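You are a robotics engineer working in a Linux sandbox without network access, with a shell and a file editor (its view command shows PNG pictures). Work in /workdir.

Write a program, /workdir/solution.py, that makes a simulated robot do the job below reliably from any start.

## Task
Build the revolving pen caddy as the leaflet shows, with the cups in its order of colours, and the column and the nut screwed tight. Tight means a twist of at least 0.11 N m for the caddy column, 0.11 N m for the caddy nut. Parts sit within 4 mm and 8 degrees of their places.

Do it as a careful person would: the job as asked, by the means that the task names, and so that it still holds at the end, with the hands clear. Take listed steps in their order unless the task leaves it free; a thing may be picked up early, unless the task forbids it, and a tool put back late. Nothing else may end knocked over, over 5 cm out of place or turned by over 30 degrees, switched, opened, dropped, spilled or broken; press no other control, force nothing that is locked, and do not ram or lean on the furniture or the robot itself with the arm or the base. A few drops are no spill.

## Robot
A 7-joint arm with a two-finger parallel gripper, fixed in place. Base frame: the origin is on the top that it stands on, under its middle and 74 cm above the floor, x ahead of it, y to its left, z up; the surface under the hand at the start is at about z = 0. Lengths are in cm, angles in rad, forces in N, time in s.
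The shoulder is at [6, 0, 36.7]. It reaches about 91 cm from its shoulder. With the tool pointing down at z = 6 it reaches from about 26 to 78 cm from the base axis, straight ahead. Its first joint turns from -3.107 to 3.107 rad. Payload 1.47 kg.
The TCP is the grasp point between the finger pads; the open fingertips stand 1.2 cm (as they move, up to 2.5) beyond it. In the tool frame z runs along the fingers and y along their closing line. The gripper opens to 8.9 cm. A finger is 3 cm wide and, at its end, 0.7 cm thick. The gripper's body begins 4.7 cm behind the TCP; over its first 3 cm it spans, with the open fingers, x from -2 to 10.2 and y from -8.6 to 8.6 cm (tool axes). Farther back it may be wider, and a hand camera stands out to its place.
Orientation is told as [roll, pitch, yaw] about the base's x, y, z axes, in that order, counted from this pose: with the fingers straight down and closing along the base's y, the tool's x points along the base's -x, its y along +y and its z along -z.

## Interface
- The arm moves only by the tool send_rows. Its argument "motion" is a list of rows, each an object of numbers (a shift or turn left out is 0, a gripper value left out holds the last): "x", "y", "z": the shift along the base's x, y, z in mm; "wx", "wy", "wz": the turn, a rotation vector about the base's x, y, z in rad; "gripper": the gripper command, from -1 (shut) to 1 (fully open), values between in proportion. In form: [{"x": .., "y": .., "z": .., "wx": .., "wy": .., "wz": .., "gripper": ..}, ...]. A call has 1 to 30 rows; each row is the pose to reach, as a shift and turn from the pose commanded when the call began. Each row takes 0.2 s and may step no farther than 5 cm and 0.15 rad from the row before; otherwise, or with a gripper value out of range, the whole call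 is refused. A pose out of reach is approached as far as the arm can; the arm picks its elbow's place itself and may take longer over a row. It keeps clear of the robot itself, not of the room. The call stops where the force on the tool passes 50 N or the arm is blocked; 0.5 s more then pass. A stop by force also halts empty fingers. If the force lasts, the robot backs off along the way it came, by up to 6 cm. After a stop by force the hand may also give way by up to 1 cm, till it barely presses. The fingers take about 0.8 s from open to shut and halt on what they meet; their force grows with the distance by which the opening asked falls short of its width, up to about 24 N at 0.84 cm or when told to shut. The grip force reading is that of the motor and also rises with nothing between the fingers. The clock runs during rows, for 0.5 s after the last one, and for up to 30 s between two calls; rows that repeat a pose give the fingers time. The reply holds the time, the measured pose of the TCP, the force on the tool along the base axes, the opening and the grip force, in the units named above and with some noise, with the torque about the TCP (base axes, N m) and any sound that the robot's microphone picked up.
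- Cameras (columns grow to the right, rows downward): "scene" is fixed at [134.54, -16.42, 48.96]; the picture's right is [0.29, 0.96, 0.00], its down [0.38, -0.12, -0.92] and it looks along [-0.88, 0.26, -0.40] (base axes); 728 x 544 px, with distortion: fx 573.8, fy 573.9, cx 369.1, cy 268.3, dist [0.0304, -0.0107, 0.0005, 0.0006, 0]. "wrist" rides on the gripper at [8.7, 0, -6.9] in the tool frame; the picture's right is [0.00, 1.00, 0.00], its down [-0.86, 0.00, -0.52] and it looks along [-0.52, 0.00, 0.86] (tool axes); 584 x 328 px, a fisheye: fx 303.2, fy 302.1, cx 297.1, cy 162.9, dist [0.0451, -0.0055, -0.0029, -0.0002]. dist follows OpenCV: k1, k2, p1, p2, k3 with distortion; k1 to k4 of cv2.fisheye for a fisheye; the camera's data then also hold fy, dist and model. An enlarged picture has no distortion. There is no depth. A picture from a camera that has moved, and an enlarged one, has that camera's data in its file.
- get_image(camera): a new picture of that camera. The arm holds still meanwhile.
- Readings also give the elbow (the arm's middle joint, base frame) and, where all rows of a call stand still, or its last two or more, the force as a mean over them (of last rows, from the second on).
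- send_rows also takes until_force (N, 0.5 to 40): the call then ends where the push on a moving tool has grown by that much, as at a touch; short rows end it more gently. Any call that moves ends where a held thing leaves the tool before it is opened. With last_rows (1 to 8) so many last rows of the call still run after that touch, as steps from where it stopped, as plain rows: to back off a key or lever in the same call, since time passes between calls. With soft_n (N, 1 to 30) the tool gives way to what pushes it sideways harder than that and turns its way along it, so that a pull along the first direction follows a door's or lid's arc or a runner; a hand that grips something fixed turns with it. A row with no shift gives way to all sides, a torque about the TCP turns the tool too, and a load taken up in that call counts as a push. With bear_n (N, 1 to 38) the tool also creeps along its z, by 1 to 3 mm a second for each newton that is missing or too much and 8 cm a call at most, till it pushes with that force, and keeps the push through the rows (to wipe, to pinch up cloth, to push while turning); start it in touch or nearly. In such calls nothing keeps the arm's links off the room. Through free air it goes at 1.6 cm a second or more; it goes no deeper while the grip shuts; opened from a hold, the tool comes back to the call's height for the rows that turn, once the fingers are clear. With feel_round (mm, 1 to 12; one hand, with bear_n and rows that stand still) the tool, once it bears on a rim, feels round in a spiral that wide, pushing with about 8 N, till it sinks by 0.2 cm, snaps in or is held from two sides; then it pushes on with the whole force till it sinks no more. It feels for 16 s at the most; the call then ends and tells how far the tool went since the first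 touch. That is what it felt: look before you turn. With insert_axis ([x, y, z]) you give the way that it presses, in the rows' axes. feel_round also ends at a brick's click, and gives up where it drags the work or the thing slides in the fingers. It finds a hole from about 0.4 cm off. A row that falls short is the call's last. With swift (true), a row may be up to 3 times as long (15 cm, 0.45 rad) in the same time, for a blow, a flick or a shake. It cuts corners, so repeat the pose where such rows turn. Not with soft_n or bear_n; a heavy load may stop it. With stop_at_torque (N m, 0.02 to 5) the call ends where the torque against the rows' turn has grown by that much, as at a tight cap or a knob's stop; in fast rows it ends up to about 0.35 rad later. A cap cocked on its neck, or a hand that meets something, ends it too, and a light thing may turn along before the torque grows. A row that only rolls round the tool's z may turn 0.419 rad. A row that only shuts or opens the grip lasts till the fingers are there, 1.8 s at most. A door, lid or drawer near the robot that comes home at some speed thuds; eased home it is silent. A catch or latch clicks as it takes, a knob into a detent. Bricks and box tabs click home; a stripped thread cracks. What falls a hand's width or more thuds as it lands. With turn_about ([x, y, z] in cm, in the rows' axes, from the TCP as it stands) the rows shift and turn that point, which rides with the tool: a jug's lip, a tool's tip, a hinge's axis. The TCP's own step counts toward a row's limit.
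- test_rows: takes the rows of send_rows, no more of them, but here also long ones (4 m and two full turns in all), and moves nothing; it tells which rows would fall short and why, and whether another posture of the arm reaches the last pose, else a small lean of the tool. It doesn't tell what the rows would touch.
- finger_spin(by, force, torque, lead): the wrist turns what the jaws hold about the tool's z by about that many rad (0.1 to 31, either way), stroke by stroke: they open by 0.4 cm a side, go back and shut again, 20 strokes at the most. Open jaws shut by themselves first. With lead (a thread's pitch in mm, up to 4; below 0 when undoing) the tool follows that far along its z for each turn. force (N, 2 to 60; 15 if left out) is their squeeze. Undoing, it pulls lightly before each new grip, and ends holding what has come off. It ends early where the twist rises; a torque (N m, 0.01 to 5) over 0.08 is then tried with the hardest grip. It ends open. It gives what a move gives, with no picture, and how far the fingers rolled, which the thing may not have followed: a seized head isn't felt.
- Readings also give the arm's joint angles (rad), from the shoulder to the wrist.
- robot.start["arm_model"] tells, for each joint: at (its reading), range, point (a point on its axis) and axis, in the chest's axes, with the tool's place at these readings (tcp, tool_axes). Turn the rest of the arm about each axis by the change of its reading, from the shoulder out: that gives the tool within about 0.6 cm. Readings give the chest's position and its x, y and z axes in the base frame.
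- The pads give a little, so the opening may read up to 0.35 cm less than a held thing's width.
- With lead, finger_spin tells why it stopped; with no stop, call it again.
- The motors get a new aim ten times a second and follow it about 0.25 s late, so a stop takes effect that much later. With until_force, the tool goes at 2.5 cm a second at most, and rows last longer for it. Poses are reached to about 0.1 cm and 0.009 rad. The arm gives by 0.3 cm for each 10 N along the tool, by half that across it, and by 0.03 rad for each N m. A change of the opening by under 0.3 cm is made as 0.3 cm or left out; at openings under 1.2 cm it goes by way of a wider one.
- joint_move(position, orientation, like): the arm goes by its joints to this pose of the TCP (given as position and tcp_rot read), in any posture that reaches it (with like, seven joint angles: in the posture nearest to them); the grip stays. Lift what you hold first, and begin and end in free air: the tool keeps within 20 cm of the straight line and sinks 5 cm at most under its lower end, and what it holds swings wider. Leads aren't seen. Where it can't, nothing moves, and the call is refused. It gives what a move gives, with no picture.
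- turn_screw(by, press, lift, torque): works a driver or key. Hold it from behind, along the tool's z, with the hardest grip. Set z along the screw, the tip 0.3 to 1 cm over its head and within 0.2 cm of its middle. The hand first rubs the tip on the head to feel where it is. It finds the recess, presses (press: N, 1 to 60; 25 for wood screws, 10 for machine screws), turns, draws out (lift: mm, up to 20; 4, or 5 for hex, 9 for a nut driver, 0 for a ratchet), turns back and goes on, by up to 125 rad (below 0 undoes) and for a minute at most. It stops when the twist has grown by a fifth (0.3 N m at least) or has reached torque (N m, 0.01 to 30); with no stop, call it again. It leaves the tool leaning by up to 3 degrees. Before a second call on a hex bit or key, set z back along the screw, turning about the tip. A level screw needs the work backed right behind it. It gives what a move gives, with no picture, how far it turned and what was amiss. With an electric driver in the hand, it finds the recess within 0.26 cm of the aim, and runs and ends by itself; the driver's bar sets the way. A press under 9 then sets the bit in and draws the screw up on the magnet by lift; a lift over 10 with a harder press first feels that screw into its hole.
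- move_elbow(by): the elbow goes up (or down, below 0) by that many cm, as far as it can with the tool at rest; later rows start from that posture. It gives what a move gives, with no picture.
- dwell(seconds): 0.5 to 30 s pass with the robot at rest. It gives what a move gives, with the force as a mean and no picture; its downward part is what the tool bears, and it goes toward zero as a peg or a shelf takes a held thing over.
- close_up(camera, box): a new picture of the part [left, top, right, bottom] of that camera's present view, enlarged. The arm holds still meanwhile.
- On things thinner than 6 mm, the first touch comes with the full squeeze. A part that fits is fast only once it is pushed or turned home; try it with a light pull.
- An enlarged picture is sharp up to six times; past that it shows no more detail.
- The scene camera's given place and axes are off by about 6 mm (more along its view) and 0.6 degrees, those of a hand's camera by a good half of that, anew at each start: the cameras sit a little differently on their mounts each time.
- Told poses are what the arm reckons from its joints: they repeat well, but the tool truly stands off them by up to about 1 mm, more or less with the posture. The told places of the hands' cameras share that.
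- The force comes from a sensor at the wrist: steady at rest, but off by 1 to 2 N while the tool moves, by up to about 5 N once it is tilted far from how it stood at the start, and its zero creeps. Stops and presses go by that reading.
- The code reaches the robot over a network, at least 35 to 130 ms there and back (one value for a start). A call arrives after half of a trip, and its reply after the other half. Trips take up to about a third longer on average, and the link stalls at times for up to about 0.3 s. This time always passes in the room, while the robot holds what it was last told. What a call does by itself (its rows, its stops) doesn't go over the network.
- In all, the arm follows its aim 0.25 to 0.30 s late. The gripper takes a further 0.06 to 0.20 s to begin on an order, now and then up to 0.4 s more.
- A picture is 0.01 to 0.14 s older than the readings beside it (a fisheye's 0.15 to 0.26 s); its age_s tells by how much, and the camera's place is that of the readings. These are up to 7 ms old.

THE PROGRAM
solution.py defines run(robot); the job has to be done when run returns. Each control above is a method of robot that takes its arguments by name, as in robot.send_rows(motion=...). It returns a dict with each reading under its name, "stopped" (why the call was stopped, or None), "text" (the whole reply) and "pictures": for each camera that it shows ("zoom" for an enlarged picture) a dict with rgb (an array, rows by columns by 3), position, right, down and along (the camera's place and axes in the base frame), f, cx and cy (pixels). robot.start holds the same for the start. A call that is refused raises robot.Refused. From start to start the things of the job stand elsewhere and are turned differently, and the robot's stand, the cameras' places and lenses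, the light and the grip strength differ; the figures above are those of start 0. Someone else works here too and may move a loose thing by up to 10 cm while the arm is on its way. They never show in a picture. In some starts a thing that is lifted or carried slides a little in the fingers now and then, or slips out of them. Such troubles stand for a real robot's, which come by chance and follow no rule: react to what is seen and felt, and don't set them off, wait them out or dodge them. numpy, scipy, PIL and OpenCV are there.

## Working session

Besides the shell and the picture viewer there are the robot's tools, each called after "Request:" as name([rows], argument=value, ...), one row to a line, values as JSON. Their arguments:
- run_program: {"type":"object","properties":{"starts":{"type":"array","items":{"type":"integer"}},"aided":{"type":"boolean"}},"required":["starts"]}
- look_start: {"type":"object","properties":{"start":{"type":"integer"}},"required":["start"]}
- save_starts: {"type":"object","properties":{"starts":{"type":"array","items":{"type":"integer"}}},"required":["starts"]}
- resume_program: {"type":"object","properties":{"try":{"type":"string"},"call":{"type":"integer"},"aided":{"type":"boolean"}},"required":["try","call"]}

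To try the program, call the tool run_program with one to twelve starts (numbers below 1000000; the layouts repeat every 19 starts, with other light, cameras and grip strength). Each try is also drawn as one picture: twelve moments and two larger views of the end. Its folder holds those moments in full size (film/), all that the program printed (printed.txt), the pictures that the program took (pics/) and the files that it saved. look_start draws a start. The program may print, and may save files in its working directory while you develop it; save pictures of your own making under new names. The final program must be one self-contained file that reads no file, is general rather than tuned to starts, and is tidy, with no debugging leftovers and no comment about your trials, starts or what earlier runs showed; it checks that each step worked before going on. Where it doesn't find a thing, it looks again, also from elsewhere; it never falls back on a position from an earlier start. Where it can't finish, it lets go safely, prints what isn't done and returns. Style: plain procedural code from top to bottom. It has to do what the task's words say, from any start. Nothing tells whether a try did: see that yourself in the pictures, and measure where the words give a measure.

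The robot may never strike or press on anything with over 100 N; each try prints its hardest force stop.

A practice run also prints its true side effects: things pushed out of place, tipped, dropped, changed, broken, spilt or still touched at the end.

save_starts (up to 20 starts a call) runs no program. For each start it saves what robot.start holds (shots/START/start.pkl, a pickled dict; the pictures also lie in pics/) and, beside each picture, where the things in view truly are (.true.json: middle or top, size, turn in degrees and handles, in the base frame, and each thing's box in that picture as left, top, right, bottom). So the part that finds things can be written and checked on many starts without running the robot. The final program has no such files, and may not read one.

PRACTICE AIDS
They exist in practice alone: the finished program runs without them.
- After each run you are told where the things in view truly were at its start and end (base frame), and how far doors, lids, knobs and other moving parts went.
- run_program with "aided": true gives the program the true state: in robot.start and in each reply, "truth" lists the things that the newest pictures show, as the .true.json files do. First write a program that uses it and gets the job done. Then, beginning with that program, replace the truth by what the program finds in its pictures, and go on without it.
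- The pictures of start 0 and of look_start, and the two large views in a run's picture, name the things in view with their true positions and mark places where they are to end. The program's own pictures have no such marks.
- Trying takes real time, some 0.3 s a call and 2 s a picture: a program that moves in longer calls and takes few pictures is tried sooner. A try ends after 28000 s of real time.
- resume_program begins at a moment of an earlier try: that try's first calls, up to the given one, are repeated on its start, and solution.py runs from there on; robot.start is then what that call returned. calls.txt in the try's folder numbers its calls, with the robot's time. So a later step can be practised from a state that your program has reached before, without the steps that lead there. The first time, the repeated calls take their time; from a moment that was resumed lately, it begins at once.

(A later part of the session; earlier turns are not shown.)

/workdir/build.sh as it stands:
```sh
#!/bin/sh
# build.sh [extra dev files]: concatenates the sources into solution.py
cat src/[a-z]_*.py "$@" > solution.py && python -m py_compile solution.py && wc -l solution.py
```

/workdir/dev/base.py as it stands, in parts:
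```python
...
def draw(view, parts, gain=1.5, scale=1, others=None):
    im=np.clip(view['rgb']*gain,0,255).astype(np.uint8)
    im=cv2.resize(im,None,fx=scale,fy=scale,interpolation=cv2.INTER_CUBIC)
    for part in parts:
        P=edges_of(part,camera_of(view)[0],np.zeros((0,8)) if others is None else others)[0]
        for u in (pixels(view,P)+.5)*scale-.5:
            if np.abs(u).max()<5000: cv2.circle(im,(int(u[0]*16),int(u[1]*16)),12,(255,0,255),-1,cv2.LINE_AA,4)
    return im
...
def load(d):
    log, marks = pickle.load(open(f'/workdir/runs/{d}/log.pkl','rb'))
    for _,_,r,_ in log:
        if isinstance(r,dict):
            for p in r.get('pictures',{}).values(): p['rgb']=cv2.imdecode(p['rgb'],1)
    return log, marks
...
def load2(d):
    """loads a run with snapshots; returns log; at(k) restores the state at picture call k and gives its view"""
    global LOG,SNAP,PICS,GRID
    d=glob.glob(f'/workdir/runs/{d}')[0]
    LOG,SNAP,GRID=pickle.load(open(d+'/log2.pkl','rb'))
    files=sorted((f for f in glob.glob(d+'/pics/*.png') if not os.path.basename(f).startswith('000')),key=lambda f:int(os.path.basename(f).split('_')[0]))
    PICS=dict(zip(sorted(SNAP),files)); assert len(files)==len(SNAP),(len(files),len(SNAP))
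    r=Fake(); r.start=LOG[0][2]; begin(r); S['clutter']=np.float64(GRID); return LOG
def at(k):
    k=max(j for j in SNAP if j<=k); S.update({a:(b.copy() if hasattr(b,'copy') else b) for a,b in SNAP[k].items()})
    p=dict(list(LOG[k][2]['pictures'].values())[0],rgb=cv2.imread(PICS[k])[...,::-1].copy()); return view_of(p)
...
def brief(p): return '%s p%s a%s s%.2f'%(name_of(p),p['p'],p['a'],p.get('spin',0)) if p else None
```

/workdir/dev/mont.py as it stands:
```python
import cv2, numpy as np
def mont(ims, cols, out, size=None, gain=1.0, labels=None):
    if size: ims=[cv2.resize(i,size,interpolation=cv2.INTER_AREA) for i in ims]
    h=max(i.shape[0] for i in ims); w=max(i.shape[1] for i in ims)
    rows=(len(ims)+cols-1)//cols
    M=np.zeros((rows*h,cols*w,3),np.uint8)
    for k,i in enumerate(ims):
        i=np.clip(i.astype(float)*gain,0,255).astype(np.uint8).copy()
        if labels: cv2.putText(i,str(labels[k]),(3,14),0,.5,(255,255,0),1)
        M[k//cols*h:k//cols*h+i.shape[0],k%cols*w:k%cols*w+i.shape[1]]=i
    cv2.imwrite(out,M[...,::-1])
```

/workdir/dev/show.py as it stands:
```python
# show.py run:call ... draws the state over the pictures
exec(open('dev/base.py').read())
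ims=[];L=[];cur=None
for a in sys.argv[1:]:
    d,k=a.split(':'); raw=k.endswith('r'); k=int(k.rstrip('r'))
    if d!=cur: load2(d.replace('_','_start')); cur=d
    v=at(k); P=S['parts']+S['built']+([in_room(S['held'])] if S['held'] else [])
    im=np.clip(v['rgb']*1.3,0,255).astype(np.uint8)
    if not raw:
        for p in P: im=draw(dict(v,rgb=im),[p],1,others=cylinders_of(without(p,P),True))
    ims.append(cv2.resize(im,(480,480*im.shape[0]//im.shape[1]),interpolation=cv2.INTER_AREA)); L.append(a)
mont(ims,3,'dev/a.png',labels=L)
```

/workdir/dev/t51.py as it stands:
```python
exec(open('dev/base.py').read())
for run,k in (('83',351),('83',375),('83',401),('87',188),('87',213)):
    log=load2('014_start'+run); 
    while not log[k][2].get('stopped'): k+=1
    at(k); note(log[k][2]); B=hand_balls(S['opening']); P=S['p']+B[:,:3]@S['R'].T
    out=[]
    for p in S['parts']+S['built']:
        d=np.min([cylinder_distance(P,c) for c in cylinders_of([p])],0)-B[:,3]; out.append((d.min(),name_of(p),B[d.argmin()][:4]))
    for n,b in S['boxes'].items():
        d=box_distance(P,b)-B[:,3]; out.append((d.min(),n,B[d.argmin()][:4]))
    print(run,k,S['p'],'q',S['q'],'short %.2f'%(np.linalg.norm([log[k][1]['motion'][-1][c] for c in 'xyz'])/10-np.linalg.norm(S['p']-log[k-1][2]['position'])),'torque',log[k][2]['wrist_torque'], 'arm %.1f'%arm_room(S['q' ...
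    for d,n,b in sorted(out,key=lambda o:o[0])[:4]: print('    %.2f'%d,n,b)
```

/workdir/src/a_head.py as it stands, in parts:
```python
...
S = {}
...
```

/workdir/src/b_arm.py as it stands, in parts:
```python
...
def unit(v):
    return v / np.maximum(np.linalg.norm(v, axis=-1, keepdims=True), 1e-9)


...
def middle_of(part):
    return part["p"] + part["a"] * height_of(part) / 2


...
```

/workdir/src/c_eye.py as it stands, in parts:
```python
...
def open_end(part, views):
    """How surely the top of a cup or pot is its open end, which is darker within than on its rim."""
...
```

```bash
cd /workdir; cut -c1-140 runs/015_start76/events.txt | grep -vE "refit|between" | head -24
```

```text
   7 inspect nut p[56.3   2.25  2.38] t89 -> nut p[56.31  2.24  2.32] t90
   7 TROUBLE there is no way to grip the nut
   7 TROUBLE there is no way to grip the nut
  20 inspect nut p[61.17  3.54  2.32] t90 -> nut p[61.67  3.27  2.34] t90
  20 push_clear nut p[56.31  2.24  2.32] t90 True [62.55  4.71 12.95]
  24 measure nut p[61.67  3.31  2.32] t90 moved [ 0.01  0.05 -0.01]
  30 grip nut step None w 2.96 tilt 13.70 held [2.95 0.   1.94] [-1.  0.  0.]
  37 measure_held [ 2.88 -0.06  1.99] [-1.    0.   -0.02] 0.63
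  39 lower nut -0.09 True
  48 inspect nut p[34.52 -1.89  2.42] t90 -> nut p[34.52 -1.97  2.36] t90
  52 measure nut p[34.51 -2.    2.33] t90 moved [-0.02 -0.03 -0.04]
  58 grip nut step None w 2.89 tilt 35.12 held [-2.2   0.    3.34] [ 0.82 -0.   -0.57]
  60 REFUSED joint_move it found no way there; nothing moved
  64 follow [-0.09  0.    0.1   0.   -0.04 -0.01  0.03]
  67 measure_held [-2.33  0.01  3.26] [ 0.82 -0.01 -0.57] 0.91
  69 lower nut -0.13 True
  76 measure nut p[35.71 -0.37  0.87] t0 moved [ 0.02 -0.01 -0.  ]
  82 grip nut step 11 w 2.96 tilt 0.16 held [ 0.02 -0.    3.97] [ 0.  0. -1.]
  88 measure_held [-0.01 -0.06  3.98] [ 0.  0. -1.] 0.77
  90 lower nut 0.57 True
  93 STOP finger_spin the twist at the wrist rose to the torque asked for
  93 screw_down True -0.00 [ 0.    0.09 20.98]
  98 is_seated nut True 0.82 78 [-0.   -0.01 -0.11]
```

```bash
cd /workdir; ./build.sh dev/tail.py
```

```text
1981 solution.py
```

Request:
run_program(starts=[77,80,82,84,88,91,92,93,94,95,97], aided=false)

```text
start 77: the program ran to its end; ended at 1201 s after 596 calls; force stops 0; side effects: none; picture: runs/016_start77/film.png
truly, at the start (base frame, cm): bearing ring middle [52.1, -14.4, 1.5], turned -99.0 degrees; large deck middle [30.5, -13.5, 2.5], turned 90.0 degrees; brass collar middle [52.5, -22.8, 1.4], turned 37.0 degrees; small deck middle [46.5, -3.5, 2.1], turned 90.0 degrees; red pen cup middle [33.0, 39.0, 4.9], turned 90.0 degrees; yellow pen cup middle [40.4, 23.9, 4.9], turned -89.0 degrees; green pen cup middle [43.9, 50.0, 2.4], turned -2.0 degrees; blue pen cup middle [24.5, 39.0, 4.9], turned 90.0 degrees; orange pen cup middle [34.7, 31.9, 4.9], turned 147.0 degrees; clip pot middle [51.4, 33.9, 2.4], turned -98.0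 degrees; clip pot middle [45.4, 5.5, 2.4], turned 8.0 degrees; clip pot middle [31.8, 46.2, 1.5], turned -109.0 degrees; clip pot middle [25.8, 19.7, 2.4], turned 111.0 degrees; caddy column middle [41.5, 30.0, 6.8], turned 90.0 degrees; caddy nut middle [26.8, 26.6, 2.4], turned 159.0 degrees; caddy foot middle [31.5, 10.0, 5.0], turned 90.0 degrees
truly, at the end (base frame, cm): large deck middle [31.5, 10.0, 5.3], turned 178.0 degrees; brass collar middle [31.6, 10.0, 7.4], turned 87.0 degrees; small deck middle [31.5, 10.0, 16.7], turned 159.0 degrees; red pen cup middle [27.4, 4.8, 8.3], turned 154.0 degrees; yellow pen cup middle [35.2, 4.6, 8.3], turned -170.0 degrees; green pen cup middle [37.9, 11.9, 8.3], turned 135.0 degrees; blue pen cup middle [31.7, 16.6, 8.3], turned 60.0 degrees; orange pen cup middle [25.4, 12.2, 8.3], turned 99.0 degrees; clip pot middle [28.0, 11.4, 17.6], turned -32.0 degrees; clip pot middle [30.3, 6.6, 17.6], turned -72.0 degrees; clip pot middle [32.9, 13.5, 17.6], turned -124.0 degrees; clip pot middle [35.1, 8.8, 17.6], turned 5.0 degrees; caddy column middle [31.5, 10.0, 13.5], turned 78.0 degrees; caddy nut middle [31.5, 10.0, 19.8], turned -137.0 degrees; caddy foot middle [31.5, 10.0, 5.0], turned 90.0 degrees; caddy kit board middle [36.5, 10.0, 1.5], turned 90.0 degrees
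The caddy is built.
done 16 calls 597 cpu 129

start 80: the program ran to its end; ended at 1179 s after 568 calls; force stops 0; side effects: none; picture: runs/016_start80/film.png
truly, at the start (base frame, cm): bearing ring middle [45.5, -16.8, 1.5], turned 126.0 degrees; large deck middle [25.5, -13.5, 2.5], turned 90.0 degrees; brass collar middle [44.2, -24.5, 1.2], turned 107.0 degrees; small deck middle [41.5, -3.5, 2.1], turned 90.0 degrees; red pen cup middle [23.3, 20.9, 4.9], turned 72.0 degrees; yellow pen cup middle [44.2, 21.4, 4.9], turned 98.0 degrees; green pen cup middle [46.4, 43.3, 4.9], turned 93.0 degrees; blue pen cup middle [19.5, 39.0, 4.9], turned 90.0 degrees; orange pen cup middle [28.6, 38.3, 4.9], turned 140.0 degrees; clip pot middle [38.1, 20.3, 2.4], turned -6.0 degrees; clip pot middle [38.5, 13.2, 2.4], turned 155.0 degrees; clip pot middle [38.5, 40.7, 2.4], turned 152.0 degrees; clip pot middle [40.9, 28.2, 2.4], turned 179.0 degrees; caddy column middle [36.5, 30.0, 6.8], turned 90.0 degrees; caddy nut middle [38.0, 34.3, 2.4], turned -161.0 degrees; leaflet middle [-3.9, 42.7, 13.3], turned 103.0 degrees
truly, at the end (base frame, cm): large deck middle [26.6, 10.0, 5.3], turned -169.0 degrees; brass collar middle [26.6, 10.0, 7.4], turned -34.0 degrees; small deck middle [26.5, 10.0, 16.7], turned 157.0 degrees; red pen cup middle [23.8, 4.0, 8.3], turned 131.0 degrees; yellow pen cup middle [31.4, 5.6, 8.3], turned 50.0 degrees; green pen cup middle [32.3, 13.3, 8.3], turned 132.0 degrees; blue pen cup middle [25.2, 16.4, 8.3], turned 77.0 degrees; orange pen cup middle [19.9, 10.8, 8.3], turned 175.0 degrees; clip pot middle [25.1, 6.6, 17.6], turned 49.0 degrees; clip pot middle [23.2, 11.5, 17.6], turned 93.0 degrees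; clip pot middle [27.9, 13.5, 17.6], turned 139.0 degrees; clip pot middle [30.0, 8.7, 17.6], turned 154.0 degrees; caddy column middle [26.5, 10.0, 13.5], turned 71.0 degrees; caddy nut middle [26.5, 10.0, 19.8], turned -81.0 degrees; caddy foot middle [26.5, 10.0, 5.0], turned 90.0 degrees; caddy kit board middle [31.5, 10.0, 1.5], turned 90.0 degrees
Trying again: the green cup is not in the fingers
Trying again: the move was stopped: the held thing left the tool; the commanded pose is now the measured one
The caddy is built.
done 16 calls 569 cpu 138

start 82: the program ran to its end; ended at 1015 s after 512 calls; force stops 0; side effects: none; picture: runs/016_start82/film.png
truly, at the start (base frame, cm): bearing ring middle [74.5, 20.7, 1.5], turned 22.0 degrees; large deck middle [73.5, 5.5, 2.5], turned -180.0 degrees; brass collar middle [80.1, 27.9, 1.4], turned -70.0 degrees; small deck middle [63.9, 25.1, 2.1], turned 86.0 degrees; red pen cup middle [37.4, 22.8, 4.9], turned 16.0 degrees; yellow pen cup middle [30.0, -0.5, 4.9], turned -180.0 degrees; green pen cup middle [26.6, 27.2, 4.9], turned -83.0 degrees; blue pen cup middle [21.0, -0.5, 4.9], turned -180.0 degrees; orange pen cup middle [19.0, 5.7, 4.9], turned 177.0 degrees; clip pot middle [60.3, 0.5, 2.4], turned -164.0 degrees; clip pot middle [19.8, 21.9, 2.4], turned 101.0 degrees; clip pot middle [53.1, 17.9, 2.4], turned -139.0 degrees; clip pot middle [37.5, 12.9, 2.4], turned 120.0 degrees; caddy column middle [30.0, 16.5, 6.8], turned -180.0 degrees; caddy nut middle [38.7, 2.1, 2.4], turned -56.0 degrees; caddy kit board middle [50.0, 11.5, 1.5], turned -180.0 degrees
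truly, at the end (base frame, cm): large deck middle [50.0, 6.5, 5.3], turned 171.0 degrees; brass collar middle [50.0, 6.5, 7.4], turned 161.0 degrees; small deck middle [50.0, 6.5, 16.7], turned 51.0 degrees; red pen cup middle [44.2, 9.4, 8.3], turned -72.0 degrees; yellow pen cup middle [45.4, 1.8, 8.3], turned -92.0 degrees; green pen cup middle [53.0, 0.6, 8.3], turned -176.0 degrees; blue pen cup middle [56.6, 7.5, 8.3], turned 130.0 degrees; orange pen cup middle [51.1, 13.1, 8.3], turned -112.0 degrees; clip pot middle [52.4, 9.3, 17.6], turned 154.0 degrees; clip pot middle [53.0, 4.2, 17.6], turned 80.0 degrees; clip pot middle [47.2, 8.8, 17.6], turned -66.0 degrees; clip pot middle [47.6, 3.7, 17.6], turned 62.0 degrees; caddy column middle [50.0, 6.5, 13.5], turned 154.0 degrees; caddy nut middle [50.0, 6.5, 19.8], turned -99.0 degrees; caddy kit board middle [50.0, 11.5, 1.5], turned 180.0 degrees; yellow school t-shirt middle [83.1, -20.4, 3.2], its own corners (two of the hem, then the upper outer ends) [[84.5, -28.9, 0.2], [82.7, -21.2, 0.1], [92.9, -15.6, 0.1], [75.7, -26.1, 0.1]], the middle of its top edge [85.8, -11.4, 0.2], 20% lying open
Trying again: the move was stopped: the held thing left the tool; the commanded pose is now the measured one
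The caddy is built.
done 16 calls 513 cpu 69

start 84: the program ran to its end; ended at 948 s after 452 calls; force stops 1, the hardest at 50 N; side effects: none; picture: runs/016_start84/film.png
truly, at the start (base frame, cm): bearing ring middle [52.1, -16.2, 1.5], turned -80.0 degrees; large deck middle [30.5, -13.5, 2.5], turned 90.0 degrees; brass collar middle [54.2, -22.3, 1.0], turned 110.0 degrees; small deck middle [46.5, -3.5, 2.1], turned 90.0 degrees; red pen cup middle [51.2, 39.3, 4.9], turned -144.0 degrees; yellow pen cup middle [26.0, 27.4, 4.9], turned -1.0 degrees; green pen cup middle [34.9, 39.0, 4.9], turned -163.0 degrees; blue pen cup middle [24.5, 39.0, 4.9], turned 90.0 degrees; orange pen cup middle [51.2, 31.6, 4.9], turned 95.0 degrees; clip pot middle [51.7, 25.8, 2.4], turned -83.0 degrees; clip pot middle [45.2, 15.0, 2.4], turned -34.0 degrees; clip pot middle [54.4, 20.1, 1.9], turned -154.0 degrees; clip pot middle [34.1, 20.3, 2.4], turned -120.0 degrees; caddy column middle [41.5, 30.0, 6.8], turned 90.0 degrees; caddy nut middle [40.3, 5.3, 2.4], turned -168.0 degrees; leaflet middle [5.4, 36.6, 13.7], turned 110.0 degrees
truly, at the end (base frame, cm): large deck middle [31.6, 10.0, 5.3], turned 110.0 degrees; brass collar middle [31.5, 10.0, 7.4], turned 145.0 degrees; small deck middle [31.5, 10.0, 16.7], turned 156.0 degrees; red pen cup middle [25.2, 11.8, 8.3], turned 76.0 degrees; yellow pen cup middle [27.8, 4.6, 8.3], turned 86.0 degrees; green pen cup middle [35.6, 4.7, 8.3], turned -163.0 degrees; blue pen cup middle [37.7, 12.2, 8.3], turned 2.0 degrees; orange pen cup middle [31.3, 16.6, 8.3], turned 88.0 degrees; clip pot middle [33.1, 13.4, 17.6], turned -10.0 degrees; clip pot middle [34.9, 8.5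, 17.6], turned 56.0 degrees; clip pot middle [28.2, 11.5, 17.6], turned 179.0 degrees; clip pot middle [30.0, 6.7, 17.6], turned 102.0 degrees; caddy column middle [31.5, 10.0, 13.5], turned 75.0 degrees; caddy nut middle [31.5, 10.0, 19.8], turned -179.0 degrees; caddy foot middle [31.5, 10.0, 5.0], turned 90.0 degrees; caddy kit board middle [36.5, 10.0, 1.5], turned 90.0 degrees
The caddy is built.
done 16 calls 453 cpu 61

start 88: the program ran to its end; ended at 1028 s after 489 calls; force stops 0; side effects: none; picture: runs/016_start88/film.png
truly, at the start (base frame, cm): bearing ring middle [47.6, -15.9, 1.5], turned 14.0 degrees; large deck middle [30.5, -13.5, 2.5], turned 90.0 degrees; brass collar middle [43.4, 8.2, 1.4], turned -120.0 degrees; small deck middle [46.5, -3.5, 2.1], turned 90.0 degrees; red pen cup middle [32.4, 20.6, 4.9], turned 8.0 degrees; yellow pen cup middle [42.8, 23.8, 4.9], turned 63.0 degrees; green pen cup middle [44.9, 43.4, 4.9], turned -68.0 degrees; blue pen cup middle [24.5, 39.0, 4.9], turned 90.0 degrees; orange pen cup middle [33.1, 28.2, 4.9], turned 170.0 degrees; clip pot middle [48.9, 14.1, 2.4], turned 169.0 degrees; clip pot middle [41.3, 34.5, 2.4], turned -99.0 degrees; clip pot middle [51.8, 19.1, 2.4], turned 179.0 degrees; clip pot middle [35.1, 40.3, 2.4], turned -39.0 degrees; caddy column middle [41.5, 30.0, 6.8], turned 90.0 degrees; caddy nut middle [52.0, 39.3, 2.4], turned -34.0 degrees; leaflet middle [5.1, 45.6, 13.3], turned 83.0 degrees
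truly, at the end (base frame, cm): large deck middle [31.5, 10.0, 5.3], turned 108.0 degrees; brass collar middle [31.5, 10.0, 7.4], turned -114.0 degrees; small deck middle [31.5, 10.1, 16.7], turned 162.0 degrees; red pen cup middle [25.3, 12.0, 8.3], turned 12.0 degrees; yellow pen cup middle [27.7, 4.7, 8.3], turned -56.0 degrees; green pen cup middle [35.4, 4.7, 8.3], turned -155.0 degrees; blue pen cup middle [37.8, 12.1, 8.3], turned 52.0 degrees; orange pen cup middle [31.5, 16.7, 8.3], turned -177.0 degrees; clip pot middle [35.1, 8.9, 17.6], turned 78.0 degrees; clip pot middle [32.7, 13.6, 17.6], turned -121.0 degrees; clip pot middle [30.3, 6.6, 17.6], turned 94.0 degrees; clip pot middle [28.0, 11.2, 17.6], turned 30.0 degrees; caddy column middle [31.5, 10.0, 13.5], turned 77.0 degrees; caddy nut middle [31.5, 10.0, 19.8], turned 101.0 degrees; caddy foot middle [31.5, 10.0, 5.0], turned 90.0 degrees; caddy kit board middle [36.5, 10.0, 1.5], turned 90.0 degrees
The caddy is built.
done 16 calls 490 cpu 103

start 91: the program ran to its end; ended at 964 s after 452 calls; force stops 0; side effects: none; picture: runs/016_start91/film.png
truly, at the start (base frame, cm): bearing ring middle [76.5, 9.2, 1.5], turned 46.0 degrees; large deck middle [73.5, -4.5, 2.5], turned 180.0 degrees; brass collar middle [80.0, 19.2, 1.0], turned -95.0 degrees; small deck middle [63.3, 15.5, 2.1], turned 2.0 degrees; red pen cup middle [21.0, -2.0, 4.9], turned -180.0 degrees; yellow pen cup middle [30.0, -10.5, 4.9], turned 180.0 degrees; green pen cup middle [30.0, 15.3, 4.9], turned -89.0 degrees; blue pen cup middle [21.0, -10.5, 4.9], turned 180.0 degrees; orange pen cup middle [31.6, 0.5, 4.9], turned -26.0 degrees; clip pot middle [40.2, 9.7, 2.4], turned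 37.0 degrees; clip pot middle [45.9, 9.4, 2.4], turned -95.0 degrees; clip pot middle [54.4, 8.4, 2.4], turned 180.0 degrees; clip pot middle [39.8, 3.7, 2.4], turned 14.0 degrees; caddy column middle [30.0, 6.5, 6.8], turned 180.0 degrees; caddy nut middle [21.0, 4.5, 2.4], turned 125.0 degrees; caddy foot middle [50.0, -3.5, 5.0], turned 180.0 degrees
truly, at the end (base frame, cm): large deck middle [50.0, -3.5, 5.3], turned -130.0 degrees; brass collar middle [50.1, -3.5, 7.4], turned 98.0 degrees; small deck middle [50.0, -3.5, 16.7], turned -42.0 degrees; red pen cup middle [44.3, -7.0, 8.3], turned 119.0 degrees; yellow pen cup middle [51.6, -10.0, 8.3], turned 129.0 degrees; green pen cup middle [56.6, -4.1, 8.3], turned -150.0 degrees; blue pen cup middle [52.5, 2.6, 8.3], turned -141.0 degrees; orange pen cup middle [45.0, 0.8, 8.3], turned -28.0 degrees; clip pot middle [52.6, -0.7, 17.6], turned -64.0 degrees; clip pot middle [47.6, -6.2, 17.6], turned -175.0 degrees; clip pot middle [52.8, -5.9, 17.6], turned -115.0 degrees; clip pot middle [47.2, -1.0, 17.6], turned -2.0 degrees; caddy column middle [50.0, -3.5, 13.5], turned 168.0 degrees; caddy nut middle [50.0, -3.5, 19.8], turned -54.0 degrees; caddy foot middle [50.0, -3.5, 5.0], turned 180.0 degrees; caddy kit board middle [50.0, 1.5, 1.5], turned 180.0 degrees
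Trying again: the fingers missed the red cup
The caddy is built.
done 16 calls 453 cpu 90

start 92: the program ran to its end; ended at 1050 s after 519 calls; force stops 0; side effects: none; picture: runs/016_start92/film.png
truly, at the start (base frame, cm): bearing ring middle [52.0, -15.3, 1.5], turned 12.0 degrees; large deck middle [35.0, -21.5, 2.5], turned -92.0 degrees; brass collar middle [52.2, -22.0, 1.4], turned 135.0 degrees; small deck middle [46.5, -3.5, 2.1], turned 90.0 degrees; red pen cup middle [42.1, 39.3, 4.9], turned 59.0 degrees; yellow pen cup middle [48.9, 19.7, 4.9], turned -77.0 degrees; green pen cup middle [47.5, 28.9, 4.9], turned -59.0 degrees; blue pen cup middle [24.5, 39.0, 4.9], turned 90.0 degrees; orange pen cup middle [42.3, 12.2, 4.9], turned -169.0 degrees; clip pot middle [35.6, 31.8, 2.4], turned 106.0 degrees; clip pot middle [33.1, 22.5, 2.4], turned 73.0 degrees; clip pot middle [50.9, 12.7, 2.4], turned 39.0 degrees; clip pot middle [54.8, 5.3, 1.9], turned 171.0 degrees; caddy column middle [41.5, 30.0, 6.8], turned 90.0 degrees; caddy nut middle [42.5, 18.8, 2.4], turned 146.0 degrees; yellow school t-shirt middle [4.6, -23.1, 3.2], its own corners (two of the hem, then the upper outer ends) [[-3.9, -24.5, 0.2], [3.8, -22.7, 0.1], [9.4, -32.9, 0.1], [-1.1, -15.7, 0.1]], the middle of its top edge [13.6, -25.8, 0.2], 20% lying open
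truly, at the end (base frame, cm): large deck middle [31.5, 10.0, 5.3], turned -36.0 degrees; brass collar middle [31.5, 10.0, 7.4], turned 180.0 degrees; small deck middle [31.5, 10.0, 16.7], turned 157.0 degrees; red pen cup middle [25.2, 12.0, 8.3], turned 7.0 degrees; yellow pen cup middle [27.7, 4.6, 8.3], turned -168.0 degrees; green pen cup middle [35.5, 4.6, 8.3], turned -31.0 degrees; blue pen cup middle [37.8, 12.1, 8.3], turned 38.0 degrees; orange pen cup middle [31.5, 16.7, 8.3], turned -139.0 degrees; clip pot middle [33.0, 13.5, 17.6], turned 136.0 degrees; clip pot middle [35.0, 8.6, 17.6], turned -25.0 degrees; clip pot middle [30.0, 6.7, 17.6], turned -49.0 degrees; clip pot middle [28.1, 11.4, 17.6], turned -86.0 degrees; caddy column middle [31.5, 10.0, 13.5], turned -176.0 degrees; caddy nut middle [31.5, 10.0, 19.8], turned -180.0 degrees; caddy foot middle [31.5, 10.0, 5.0], turned 90.0 degrees; caddy kit board middle [36.5, 10.0, 1.5], turned 90.0 degrees
Trying again: the fingers missed the nut
Trying again: the fingers missed the nut
The caddy is built.
done 16 calls 520 cpu 93

start 93: the program ran to its end; ended at 1265 s after 618 calls; force stops 0; side effects: none; picture: runs/016_start93/film.png
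truly, at the start (base frame, cm): bearing ring middle [75.4, 18.9, 1.2], turned 5.0 degrees; large deck middle [73.5, -4.5, 2.5], turned 180.0 degrees; brass collar middle [76.0, 10.7, 1.4], turned 38.0 degrees; small deck middle [61.5, 14.8, 2.1], turned -48.0 degrees; red pen cup middle [18.4, 0.9, 4.9], turned 63.0 degrees; yellow pen cup middle [38.8, -3.3, 4.9], turned -29.0 degrees; green pen cup middle [27.4, 15.2, 4.9], turned 172.0 degrees; blue pen cup middle [21.0, -10.5, 4.9], turned 180.0 degrees; orange pen cup middle [25.6, -4.1, 4.9], turned -180.0 degrees; clip pot middle [34.0, 17.7, 2.4], turned 79.0 degrees; clip pot middle [45.8, 14.0, 2.4], turned 180.0 degrees; clip pot middle [40.6, 17.6, 2.4], turned 48.0 degrees; clip pot middle [40.0, 6.8, 2.4], turned 22.0 degrees; caddy column middle [30.0, 6.5, 6.8], turned 180.0 degrees; caddy nut middle [20.3, 12.9, 2.4], turned -60.0 degrees
truly, at the end (base frame, cm): large deck middle [49.2, -3.8, 5.3], turned -128.0 degrees; brass collar middle [49.2, -3.8, 7.4], turned 19.0 degrees; small deck middle [49.2, -3.8, 16.7], turned -49.0 degrees; red pen cup middle [43.7, -7.5, 8.3], turned 104.0 degrees; yellow pen cup middle [51.0, -10.1, 8.3], turned -101.0 degrees; green pen cup middle [55.9, -4.1, 8.3], turned 131.0 degrees; blue pen cup middle [51.6, 2.4, 8.3], turned -139.0 degrees; orange pen cup middle [44.0, 0.3, 8.3], turned -31.0 degrees; clip pot middle [46.7, -1.0, 17.6], turned 140.0 degrees; clip pot middle [51.6, -6.6, 17.6], turned -112.0 degrees; clip pot middle [46.5, -6.2, 17.6], turned 101.0 degrees; clip pot middle [51.9, -1.4, 17.6], turned -14.0 degrees; caddy column middle [49.2, -3.8, 13.5], turned 169.0 degrees; caddy nut middle [49.2, -3.8, 19.8], turned 28.0 degrees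; caddy kit board middle [50.0, 1.5, 1.5], turned -180.0 degrees; yellow school t-shirt middle [83.1, -30.4, 3.2], its own corners (two of the hem, then the upper outer ends) [[84.5, -38.9, 0.2], [82.7, -31.2, 0.1], [92.9, -25.6, 0.1], [75.7, -36.1, 0.1]], the middle of its top edge [85.8, -21.4, 0.2], 20% lying open
Trying again: the ring won't go down
Trying again: the fingers missed the large deck
Trying again: the green cup is not in the fingers
The caddy is built.
done 16 calls 619 cpu 121

start 94: the program ran to its end; ended at 1264 s after 607 calls; force stops 0; side effects: none; picture: runs/016_start94/film.png
truly, at the start (base frame, cm): bearing ring middle [46.9, -15.7, 1.5], turned -24.0 degrees; large deck middle [25.5, -13.5, 2.5], turned 90.0 degrees; brass collar middle [46.4, -24.6, 1.1], turned 122.0 degrees; small deck middle [41.5, -3.5, 2.1], turned 90.0 degrees; red pen cup middle [49.9, 50.5, 2.4], turned 5.0 degrees; yellow pen cup middle [37.3, 7.2, 4.9], turned -141.0 degrees; green pen cup middle [27.0, 34.6, 4.9], turned -82.0 degrees; blue pen cup middle [19.5, 39.0, 4.9], turned 90.0 degrees; orange pen cup middle [29.3, 26.9, 4.9], turned 40.0 degrees; clip pot middle [46.0, 21.5, 2.4], turned -25.0 degrees; clip pot middle [21.3, 24.2, 2.4], turned 14.0 degrees; clip pot middle [38.5, 15.2, 2.4], turned -57.0 degrees; clip pot middle [38.1, 36.7, 2.4], turned -102.0 degrees; caddy column middle [36.5, 30.0, 6.8], turned 90.0 degrees; caddy nut middle [28.2, 44.6, 1.7], turned 90.0 degrees; caddy kit board middle [31.5, 10.0, 1.5], turned 90.0 degrees
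truly, at the end (base frame, cm): large deck middle [26.5, 10.0, 5.3], turned -171.0 degrees; brass collar middle [26.5, 10.0, 7.4], turned 48.0 degrees; small deck middle [26.5, 10.0, 16.7], turned 166.0 degrees; red pen cup middle [23.5, 4.1, 8.3], turned 106.0 degrees; yellow pen cup middle [31.2, 5.3, 8.3], turned 153.0 degrees; green pen cup middle [32.5, 13.0, 8.3], turned -159.0 degrees; blue pen cup middle [25.5, 16.6, 8.3], turned 38.0 degrees; orange pen cup middle [20.0, 11.0, 8.3], turned 1.0 degrees; clip pot middle [27.4, 13.6, 17.6], turned -2.0 degrees; clip pot middle [22.9, 10.9, 17.6], turned -58.0 degrees; clip pot middle [25.6, 6.4, 17.6], turned 27.0 degrees; clip pot middle [30.1, 9.1, 17.6], turned 147.0 degrees; caddy column middle [26.5, 10.0, 13.5], turned 76.0 degrees; caddy nut middle [26.5, 10.0, 19.8], turned -81.0 degrees; caddy foot middle [26.5, 10.0, 5.0], turned 90.0 degrees; caddy kit board middle [31.5, 10.0, 1.5], turned 90.0 degrees
Trying again: the fingers missed the yellow cup
Trying again: there is no way to set the red cup down
The caddy is built.
done 16 calls 608 cpu 167

start 95: the program ran to its end; ended at 930 s after 451 calls; force stops 0; side effects: none; picture: runs/016_start95/film.png
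truly, at the start (base frame, cm): bearing ring middle [49.8, 1.1, 1.5], turned 2.0 degrees; large deck middle [26.5, 14.5, 2.5], turned 0.0 degrees; brass collar middle [25.8, 0.1, 1.4], turned -91.0 degrees; small deck middle [36.5, -1.5, 2.1], turned 0.0 degrees; red pen cup middle [70.6, 17.0, 4.9], turned -125.0 degrees; yellow pen cup middle [52.9, -5.8, 4.9], turned -32.0 degrees; green pen cup middle [82.7, -3.7, 4.9], turned 72.0 degrees; blue pen cup middle [79.0, 20.5, 4.9], turned 0.0 degrees; orange pen cup middle [79.8, 4.4, 4.9], turned -138.0 degrees; clip pot middle [62.5, 14.3, 2.4], turned 128.0 degrees; clip pot middle [40.5, 10.0, 2.4], turned -87.0 degrees; clip pot middle [64.2, -9.6, 1.9], turned 150.0 degrees; clip pot middle [65.3, 2.5, 2.4], turned 139.0 degrees; caddy column middle [70.0, 3.5, 6.8], turned 0.0 degrees; caddy nut middle [57.7, 3.5, 2.4], turned -131.0 degrees
truly, at the end (base frame, cm): large deck middle [50.0, 13.4, 5.3], turned 37.0 degrees; brass collar middle [50.0, 13.4, 7.4], turned -179.0 degrees; small deck middle [50.0, 13.4, 16.7], turned 68.0 degrees; red pen cup middle [43.7, 15.4, 8.3], turned 174.0 degrees; yellow pen cup middle [46.1, 8.1, 8.3], turned 29.0 degrees; green pen cup middle [53.9, 8.1, 8.3], turned 172.0 degrees; blue pen cup middle [56.3, 15.5, 8.3], turned -112.0 degrees; orange pen cup middle [49.9, 20.1, 8.3], turned 134.0 degrees; clip pot middle [53.4, 12.1, 17.6], turned 135.0 degrees; clip pot middle [48.7, 10.1, 17.6], turned 172.0 degrees; clip pot middle [46.6, 14.9, 17.6], turned -152.0 degrees; clip pot middle [51.4, 16.9, 17.6], turned -152.0 degrees; caddy column middle [50.0, 13.5, 13.5], turned 18.0 degrees; caddy nut middle [50.0, 13.5, 19.8], turned -5.0 degrees; caddy foot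 middle [50.0, 13.5, 5.0], turned 0.0 degrees; caddy kit board middle [50.0, 8.5, 1.5], turned 0.0 degrees
The caddy is built.
done 16 calls 452 cpu 61

start 97: the program ran to its end; ended at 1019 s after 472 calls; force stops 0; side effects: none; picture: runs/016_start97/film.png
truly, at the start (base frame, cm): bearing ring middle [38.7, -14.5, 1.5], turned 98.0 degrees; large deck middle [25.5, -13.5, 2.5], turned 90.0 degrees; brass collar middle [48.8, -23.9, 1.0], turned -86.0 degrees; small deck middle [41.5, -3.5, 2.1], turned 90.0 degrees; red pen cup middle [43.9, 39.3, 4.9], turned -63.0 degrees; yellow pen cup middle [17.3, 31.4, 4.9], turned 16.0 degrees; green pen cup middle [27.8, 39.3, 4.9], turned 169.0 degrees; blue pen cup middle [19.5, 39.0, 4.9], turned 90.0 degrees; orange pen cup middle [26.8, 30.9, 4.9], turned -173.0 degrees; clip pot middle [38.7, 23.7, 2.4], turned -121.0 degrees; clip pot middle [49.5, 21.7, 1.9], turned -95.0 degrees; clip pot middle [29.9, 22.2, 2.4], turned 108.0 degrees; clip pot middle [42.8, 32.6, 2.4], turned 150.0 degrees; caddy column middle [36.5, 30.0, 6.8], turned 90.0 degrees; caddy nut middle [21.9, 23.9, 2.4], turned 124.0 degrees; caddy kit board middle [31.5, 10.0, 1.5], turned 90.0 degrees
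truly, at the end (base frame, cm): large deck middle [26.5, 10.0, 5.3], turned 118.0 degrees; brass collar middle [26.5, 10.0, 7.4], turned 91.0 degrees; small deck middle [26.5, 10.0, 16.7], turned 163.0 degrees; red pen cup middle [20.0, 10.8, 8.3], turned -93.0 degrees; yellow pen cup middle [23.7, 4.1, 8.3], turned -104.0 degrees; green pen cup middle [31.4, 5.4, 8.3], turned 179.0 degrees; blue pen cup middle [32.3, 13.1, 8.3], turned 47.0 degrees; orange pen cup middle [25.3, 16.5, 8.3], turned 171.0 degrees; clip pot middle [27.6, 13.7, 17.6], turned -46.0 degrees; clip pot middle [23.0, 11.2, 17.6], turned 66.0 degrees; clip pot middle [30.0, 9.0, 17.6], turned 177.0 degrees; clip pot middle [25.4, 6.5, 17.6], turned -161.0 degrees; caddy column middle [26.5, 10.0, 13.5], turned 80.0 degrees; caddy nut middle [26.5, 10.0, 19.8], turned -125.0 degrees; caddy foot middle [26.5, 10.0, 5.0], turned 90.0 degrees; caddy kit board middle [31.5, 10.0, 1.5], turned 90.0 degrees
Trying again: the red cup does not sit in its place
The caddy is built.
done 16 calls 473 cpu 99
```

```bash
cd /workdir; cp solution.py /workdir/dev/solution_016.py; grep -B5 -A3 -E "STOP.*(force|50)" runs/016_start84/events.txt | cut -c1-200 | head -14; echo == 93; grep -B14 "TROUBLE the ring" runs/016_start93/events.txt | cut -c1-130; grep -B3 "TROUBLE the fingers" runs/016_start93/events.txt | cut -c1-130;  echo == 97; grep -B7 -A2 TROUBLE runs/016_start97/events.txt | cut -c1-130; echo == 92;  grep -B2 TROUBLE runs/016_start92/events.txt | cut -c1-130; echo == 94; grep -B4 -A3 "TROUBLE there is no way to set" runs/016_start94/events.txt | cut -c1-130
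```

```text
 102 measure ring p[ 52.1  -16.27   0.89] t0 moved [-0.16  0.12 -0.01]
 106 is_between_fingers True 0.87 107 [-0.03  0.03 -0.01]
 108 grip ring step 1 w 4.21 tilt 0.37 held [ 0.02 -0.    2.48] [ 0.  0. -1.]
 113 measure_held [-0.09  0.05  2.49] [ 0.01 -0.   -1.  ] 0.77
 113 refit_caddy True [31.55  9.94  0.9 ] [] 0.55 125
 115 STOP send_rows stopped in row 30: the force on the tool passed its limit at 50 N (the readings are from after the stop); the commanded pose is now the measured one
 115 lower ring -0.06 True
 120 refit_caddy True [31.58  9.93  0.9 ] [] 0.83 79
 120 is_seated ring True 0.85 79 [-0.04  0.02 -0.08]
== 93
  56 measure_held [-0.03 -0.1   7.94] [-0.01  0.   -1.  ] 0.86
  58 lower yellow cup 0.01 True
  65 measure ring p[75.52 18.69  0.67] t19 moved [ 0.02  0.02 -0.01]
  69 is_between_fingers True 0.79 87 [ 0.02  0.07 -0.02]
  71 grip ring step 1 w 4.17 tilt 7.46 held [0.17 0.   2.39] [-0.24 -0.   -0.97]
  77 measure_held [0.16 0.05 2.4 ] [-0.24 -0.   -0.97] 0.78
  77 refit_caddy True [50.09 -3.58  0.9 ] [] 0.68 172
  81 lower ring 0.35 False
  85 measure_held [0.14 0.03 2.39] [-0.24 -0.   -0.97] 0.77
  85 refit_caddy True [50.11 -3.56  0.9 ] [] 0.67 172
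  89 lower ring 0.37 False
  94 measure_held [0.15 0.04 2.39] [-0.23 -0.01 -0.97] 0.78
  94 refit_caddy True [49.68 -3.97  0.9 ] [] 0.69 164
  98 lower ring 0.34 False
 100 TROUBLE the ring won't go down
 149 is_seated ring True 0.85 77 [ 0.02  0.01 -0.01]
 152 measure large deck p[73.6  -4.55  0.93] t0 moved [-0.04  0.05  0.03]
 156 is_between_fingers False 0.13 567 [ 0.02  0.26 -0.01]
 158 TROUBLE the fingers missed the large deck
== 97
 257 is_between_fingers True 0.86 119 [-0.01 -0.03 -0.03]
 259 grip red cup step 8 w 4.73 tilt 14.09 held [ 2.18 -0.    7.92] [-0.24 -0.   -0.97]
 265 measure_held [2.18 0.05 7.96] [-0.24 -0.   -0.97] 0.73
 265 refit_caddy True [26.51 10.01  0.9 ] [0.53] 0.86 49
 267 lower red cup -0.07 True
 272 refit_caddy True [26.49  9.96  0.9 ] [0.54] 0.74 137
 272 is_seated red cup False 0.74 137 [ 6.6  -0.59  3.68]
 272 TROUBLE the red cup does not sit in its place
 285 refit_caddy True [26.41  9.96  0.9 ] [0.52] 0.63 329
 285 survey 8 missing []
== 92
  85 measure nut p[40.7  19.62  2.35] t89 moved [ 0.02 -0.01 -0.02]
  89 is_between_fingers False 0.21 110 [-0.13 -0.25  0.02]
  91 TROUBLE the fingers missed the nut
--
 202 inspect nut p[48.91 13.38  2.4 ] t90 -> nut p[48.87 13.23  2.43] t90
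 206 measure nut p[48.9  13.2   2.41] t89 moved [ 0.04 -0.03 -0.  ]
 210 TROUBLE the fingers missed the nut
== 94
 282 measure red cup p[22.43 35.81  8.93] t180 moved [ 0.01 -0.03 -0.01]
 286 is_between_fingers True 0.90 43 [-0.   -0.01  0.  ]
 288 grip red cup step None w 4.76 tilt 45.09 held [-4.12  0.   -2.42] [0.71 0.   0.71]
 294 measure_held [-4.17 -0.04 -2.46] [ 0.69 -0.    0.72] 0.86
 295 TROUBLE there is no way to set the red cup down
 301 measure_held [-4.01 -0.03 -2.59] [0.69 0.02 0.73] 0.86
 303 lower red cup 0.08 True
 319 refit_caddy True [26.54 10.04  0.9 ] [1.74] 0.63 331
```

```bash
cd /workdir && grep -E "red cup" runs/016_start94/events.txt | cut -c1-140 | head -16; grep -A6 "survey 8" runs/016_start97/events.txt | cut -c1-130 | tail -5; python - <<'E'
import pickle,numpy as np
LOG,SNAP,G=pickle.load(open(f'runs/016_start84/log2.pkl','rb'))
for k in range(114,118):
    n,kw,r,_=LOG[k]; print(k,n,len(kw.get('motion',[])),{x:round(v,1) for x,v in kw.get('motion',[{}])[-1].items() if abs(v)>.05},kw.get('until_force'),r['clock'],r['position'],r['contact_force'],r['grip_width'])
import glob
for f in sorted(glob.glob('runs/016_*/log2.pkl'))[:8]:
    LOG,SNAP,G=pickle.load(open(f,'rb'))
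    print(f[9:16],[ (round(np.linalg.norm(r['contact_force']))) for n,kw,r,_ in LOG if kw.get('until_force') and isinstance(r,dict) and r['stopped']][:22])
E
sed -i "s/^for run,k in .*/for run,k in (('92',206),):/; s/'014_start'/'016_start'/" dev/t51.py; python dev/t51.py; python dev/show.py 016_97:272 016_92:206 016_84:113
```

```text
  42 inspect red cup p[50.45 46.61  1.85] t86 -> red cup p[49.51 54.56  2.44] t90
 246 measure red cup p[49.52 54.71  2.42] t90 moved [ 0.    0.15 -0.02]
 252 grip red cup step None w 4.80 tilt 35.26 held [-6.16  0.    5.44] [ 0.82 -0.   -0.57]
 264 lower red cup 0.23 True
 278 inspect red cup p[22.42 35.82  8.9 ] t180 -> red cup p[22.42 35.84  8.94] t180
 278 measure red cup p[22.42 35.84  8.94] t180 moved [-0.39  0.1   0.02]
 282 measure red cup p[22.43 35.81  8.93] t180 moved [ 0.01 -0.03 -0.01]
 288 grip red cup step None w 4.76 tilt 45.09 held [-4.12  0.   -2.42] [0.71 0.   0.71]
 295 TROUBLE there is no way to set the red cup down
 303 lower red cup 0.08 True
 364 inspect red cup p[ 40.3  -18.14   3.25] t90 -> red cup p[ 40.24 -18.25   3.34] t90
 368 measure red cup p[ 40.19 -18.26   3.32] t90 moved [-0.05 -0.01 -0.01]
 374 grip red cup step None w 4.76 tilt 36.42 held [ 6.11 -0.    5.4 ] [-0.82  0.   -0.58]
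 384 lower red cup 0.09 True
 391 measure red cup p[ 40.87 -18.25   0.91] t0 moved [-0.03 -0.02  0.04]
 397 grip red cup step 8 w 4.80 tilt 14.33 held [ 1.3  -0.    7.82] [-0.25 -0.   -0.97]
 295 refit_caddy True [26.48  9.95  0.9 ] [0.5] 0.66 96
 295 is_seated red cup True 0.81 243 [ 0.11 -0.04 -0.02]
 299 measure orange cup p[26.79 30.83  0.89] t0 moved [-0.15 -0.03 -0.03]
 303 is_between_fingers True 0.91 118 [-0.    0.01 -0.06]
 305 grip orange cup step 9 w 4.81 tilt 0.40 held [ 0.06 -0.    8.06] [-0.01  0.   -1.  ]
114 send_rows 1 {'x': 0.9, 'y': 0.7, 'z': -0.3} None 189.8 [31.6, 10.03, 12.95] [0.4, 0.1, -0.1] 4.21
115 send_rows 30 {'z': -83.6} 5 196.4 [31.62, 10.01, 4.93] [0.3, -0.4, 0.3] 4.21
116 send_rows 1 {'gripper': 0.1} None 197.7 [31.61, 10.01, 4.92] [0.4, 0.0, -0.2] 4.99
117 send_rows 4 {'z': 30.0} None 199.1 [31.58, 10.0, 7.93] [0.4, 0.1, -0.3] 4.99
start77 [1, 0, 1, 0, 1, 1, 0, 0, 1, 0, 1, 1, 1, 1, 2, 1, 1, 1, 1, 2, 1, 1]
start80 [0, 0, 1, 1, 1, 1, 1, 2, 1, 1, 1, 3, 1, 3, 2, 1, 1, 1, 1, 1, 1]
start82 [0, 1, 1, 1, 1, 1, 0, 3, 1, 1, 1, 1, 1, 1, 1, 1, 1, 1, 1, 1]
start84 [1, 2, 1, 2, 0, 1, 3, 1, 1, 2, 2, 1, 1, 1, 1, 1, 1, 1, 1]
start88 [1, 2, 1, 2, 1, 1, 1, 1, 2, 3, 2, 1, 1, 2, 1, 1, 1, 1, 1, 2]
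start91 [1, 1, 1, 1, 2, 1, 2, 2, 2, 1, 3, 2, 1, 1, 1, 1, 1]
start92 [1, 1, 2, 2, 1, 2, 2, 1, 2, 3, 2, 2, 1, 2, 2, 2, 2, 1]
start93 [1, 2, 1, 2, 1, 2, 2, 1, 1, 1, 2, 2, 1, 1, 1, 2, 1, 1, 2, 2, 1, 1]
92 208 [49.02  8.61  5.28] q [-0.1   0.58  0.08  2.2   0.97  0.7  -2.36] short 1.19 torque [0.05, -0.07, -0.01] arm 20.3
    0.32 pot [1.15 2.79 1.9  0.35]
    1.00 nut [-0.38 -2.79  1.9   0.35]
    1.52 board [-1.15  2.79  1.9   0.35]
    2.16 pot [-0.4   3.39  0.15  0.42]
```

View /workdir/dev/a.png

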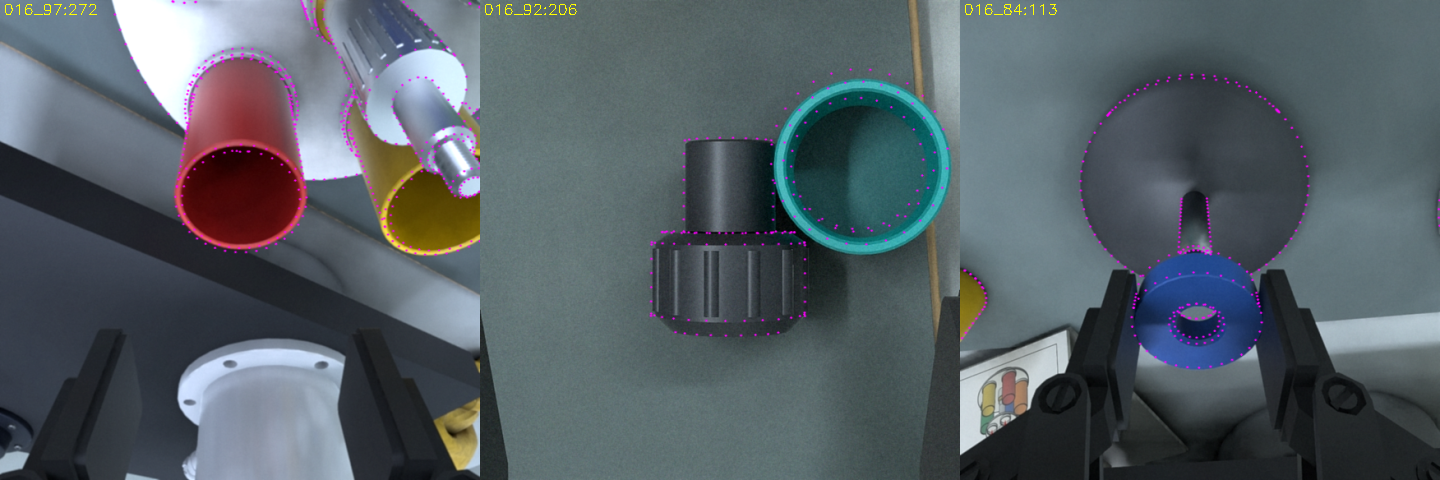

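```bash
cd /workdir && cat > dev/t54.py <<'E'
exec(open('dev/base.py').read())
log=load2('016_start94'); ks=[k for k in sorted(SNAP) if 30<k<=42][-2:]+[246]; V=[at(k) for k in ks]; cup=[p for p in S['parts'] if p['colour']=='red'][0]
print(ks,brief(cup),[round(float(open_end(cup,[v])),2) for v in V],[round(float(unit(v['position']-middle_of(cup))@cup['a']),2) for v in V])
mont([draw(v,[cup],1.2) for v in V],3,'dev/a.png',size=(400,400))
E
python dev/t54.py
```

```text
[39, 42, 246] red cup p[49.51 54.56  2.44] a[ 0.08 -1.    0.  ] s0.08 [0.09, 0.0, 0.13] [0.65, -0.25, 0.83]
```

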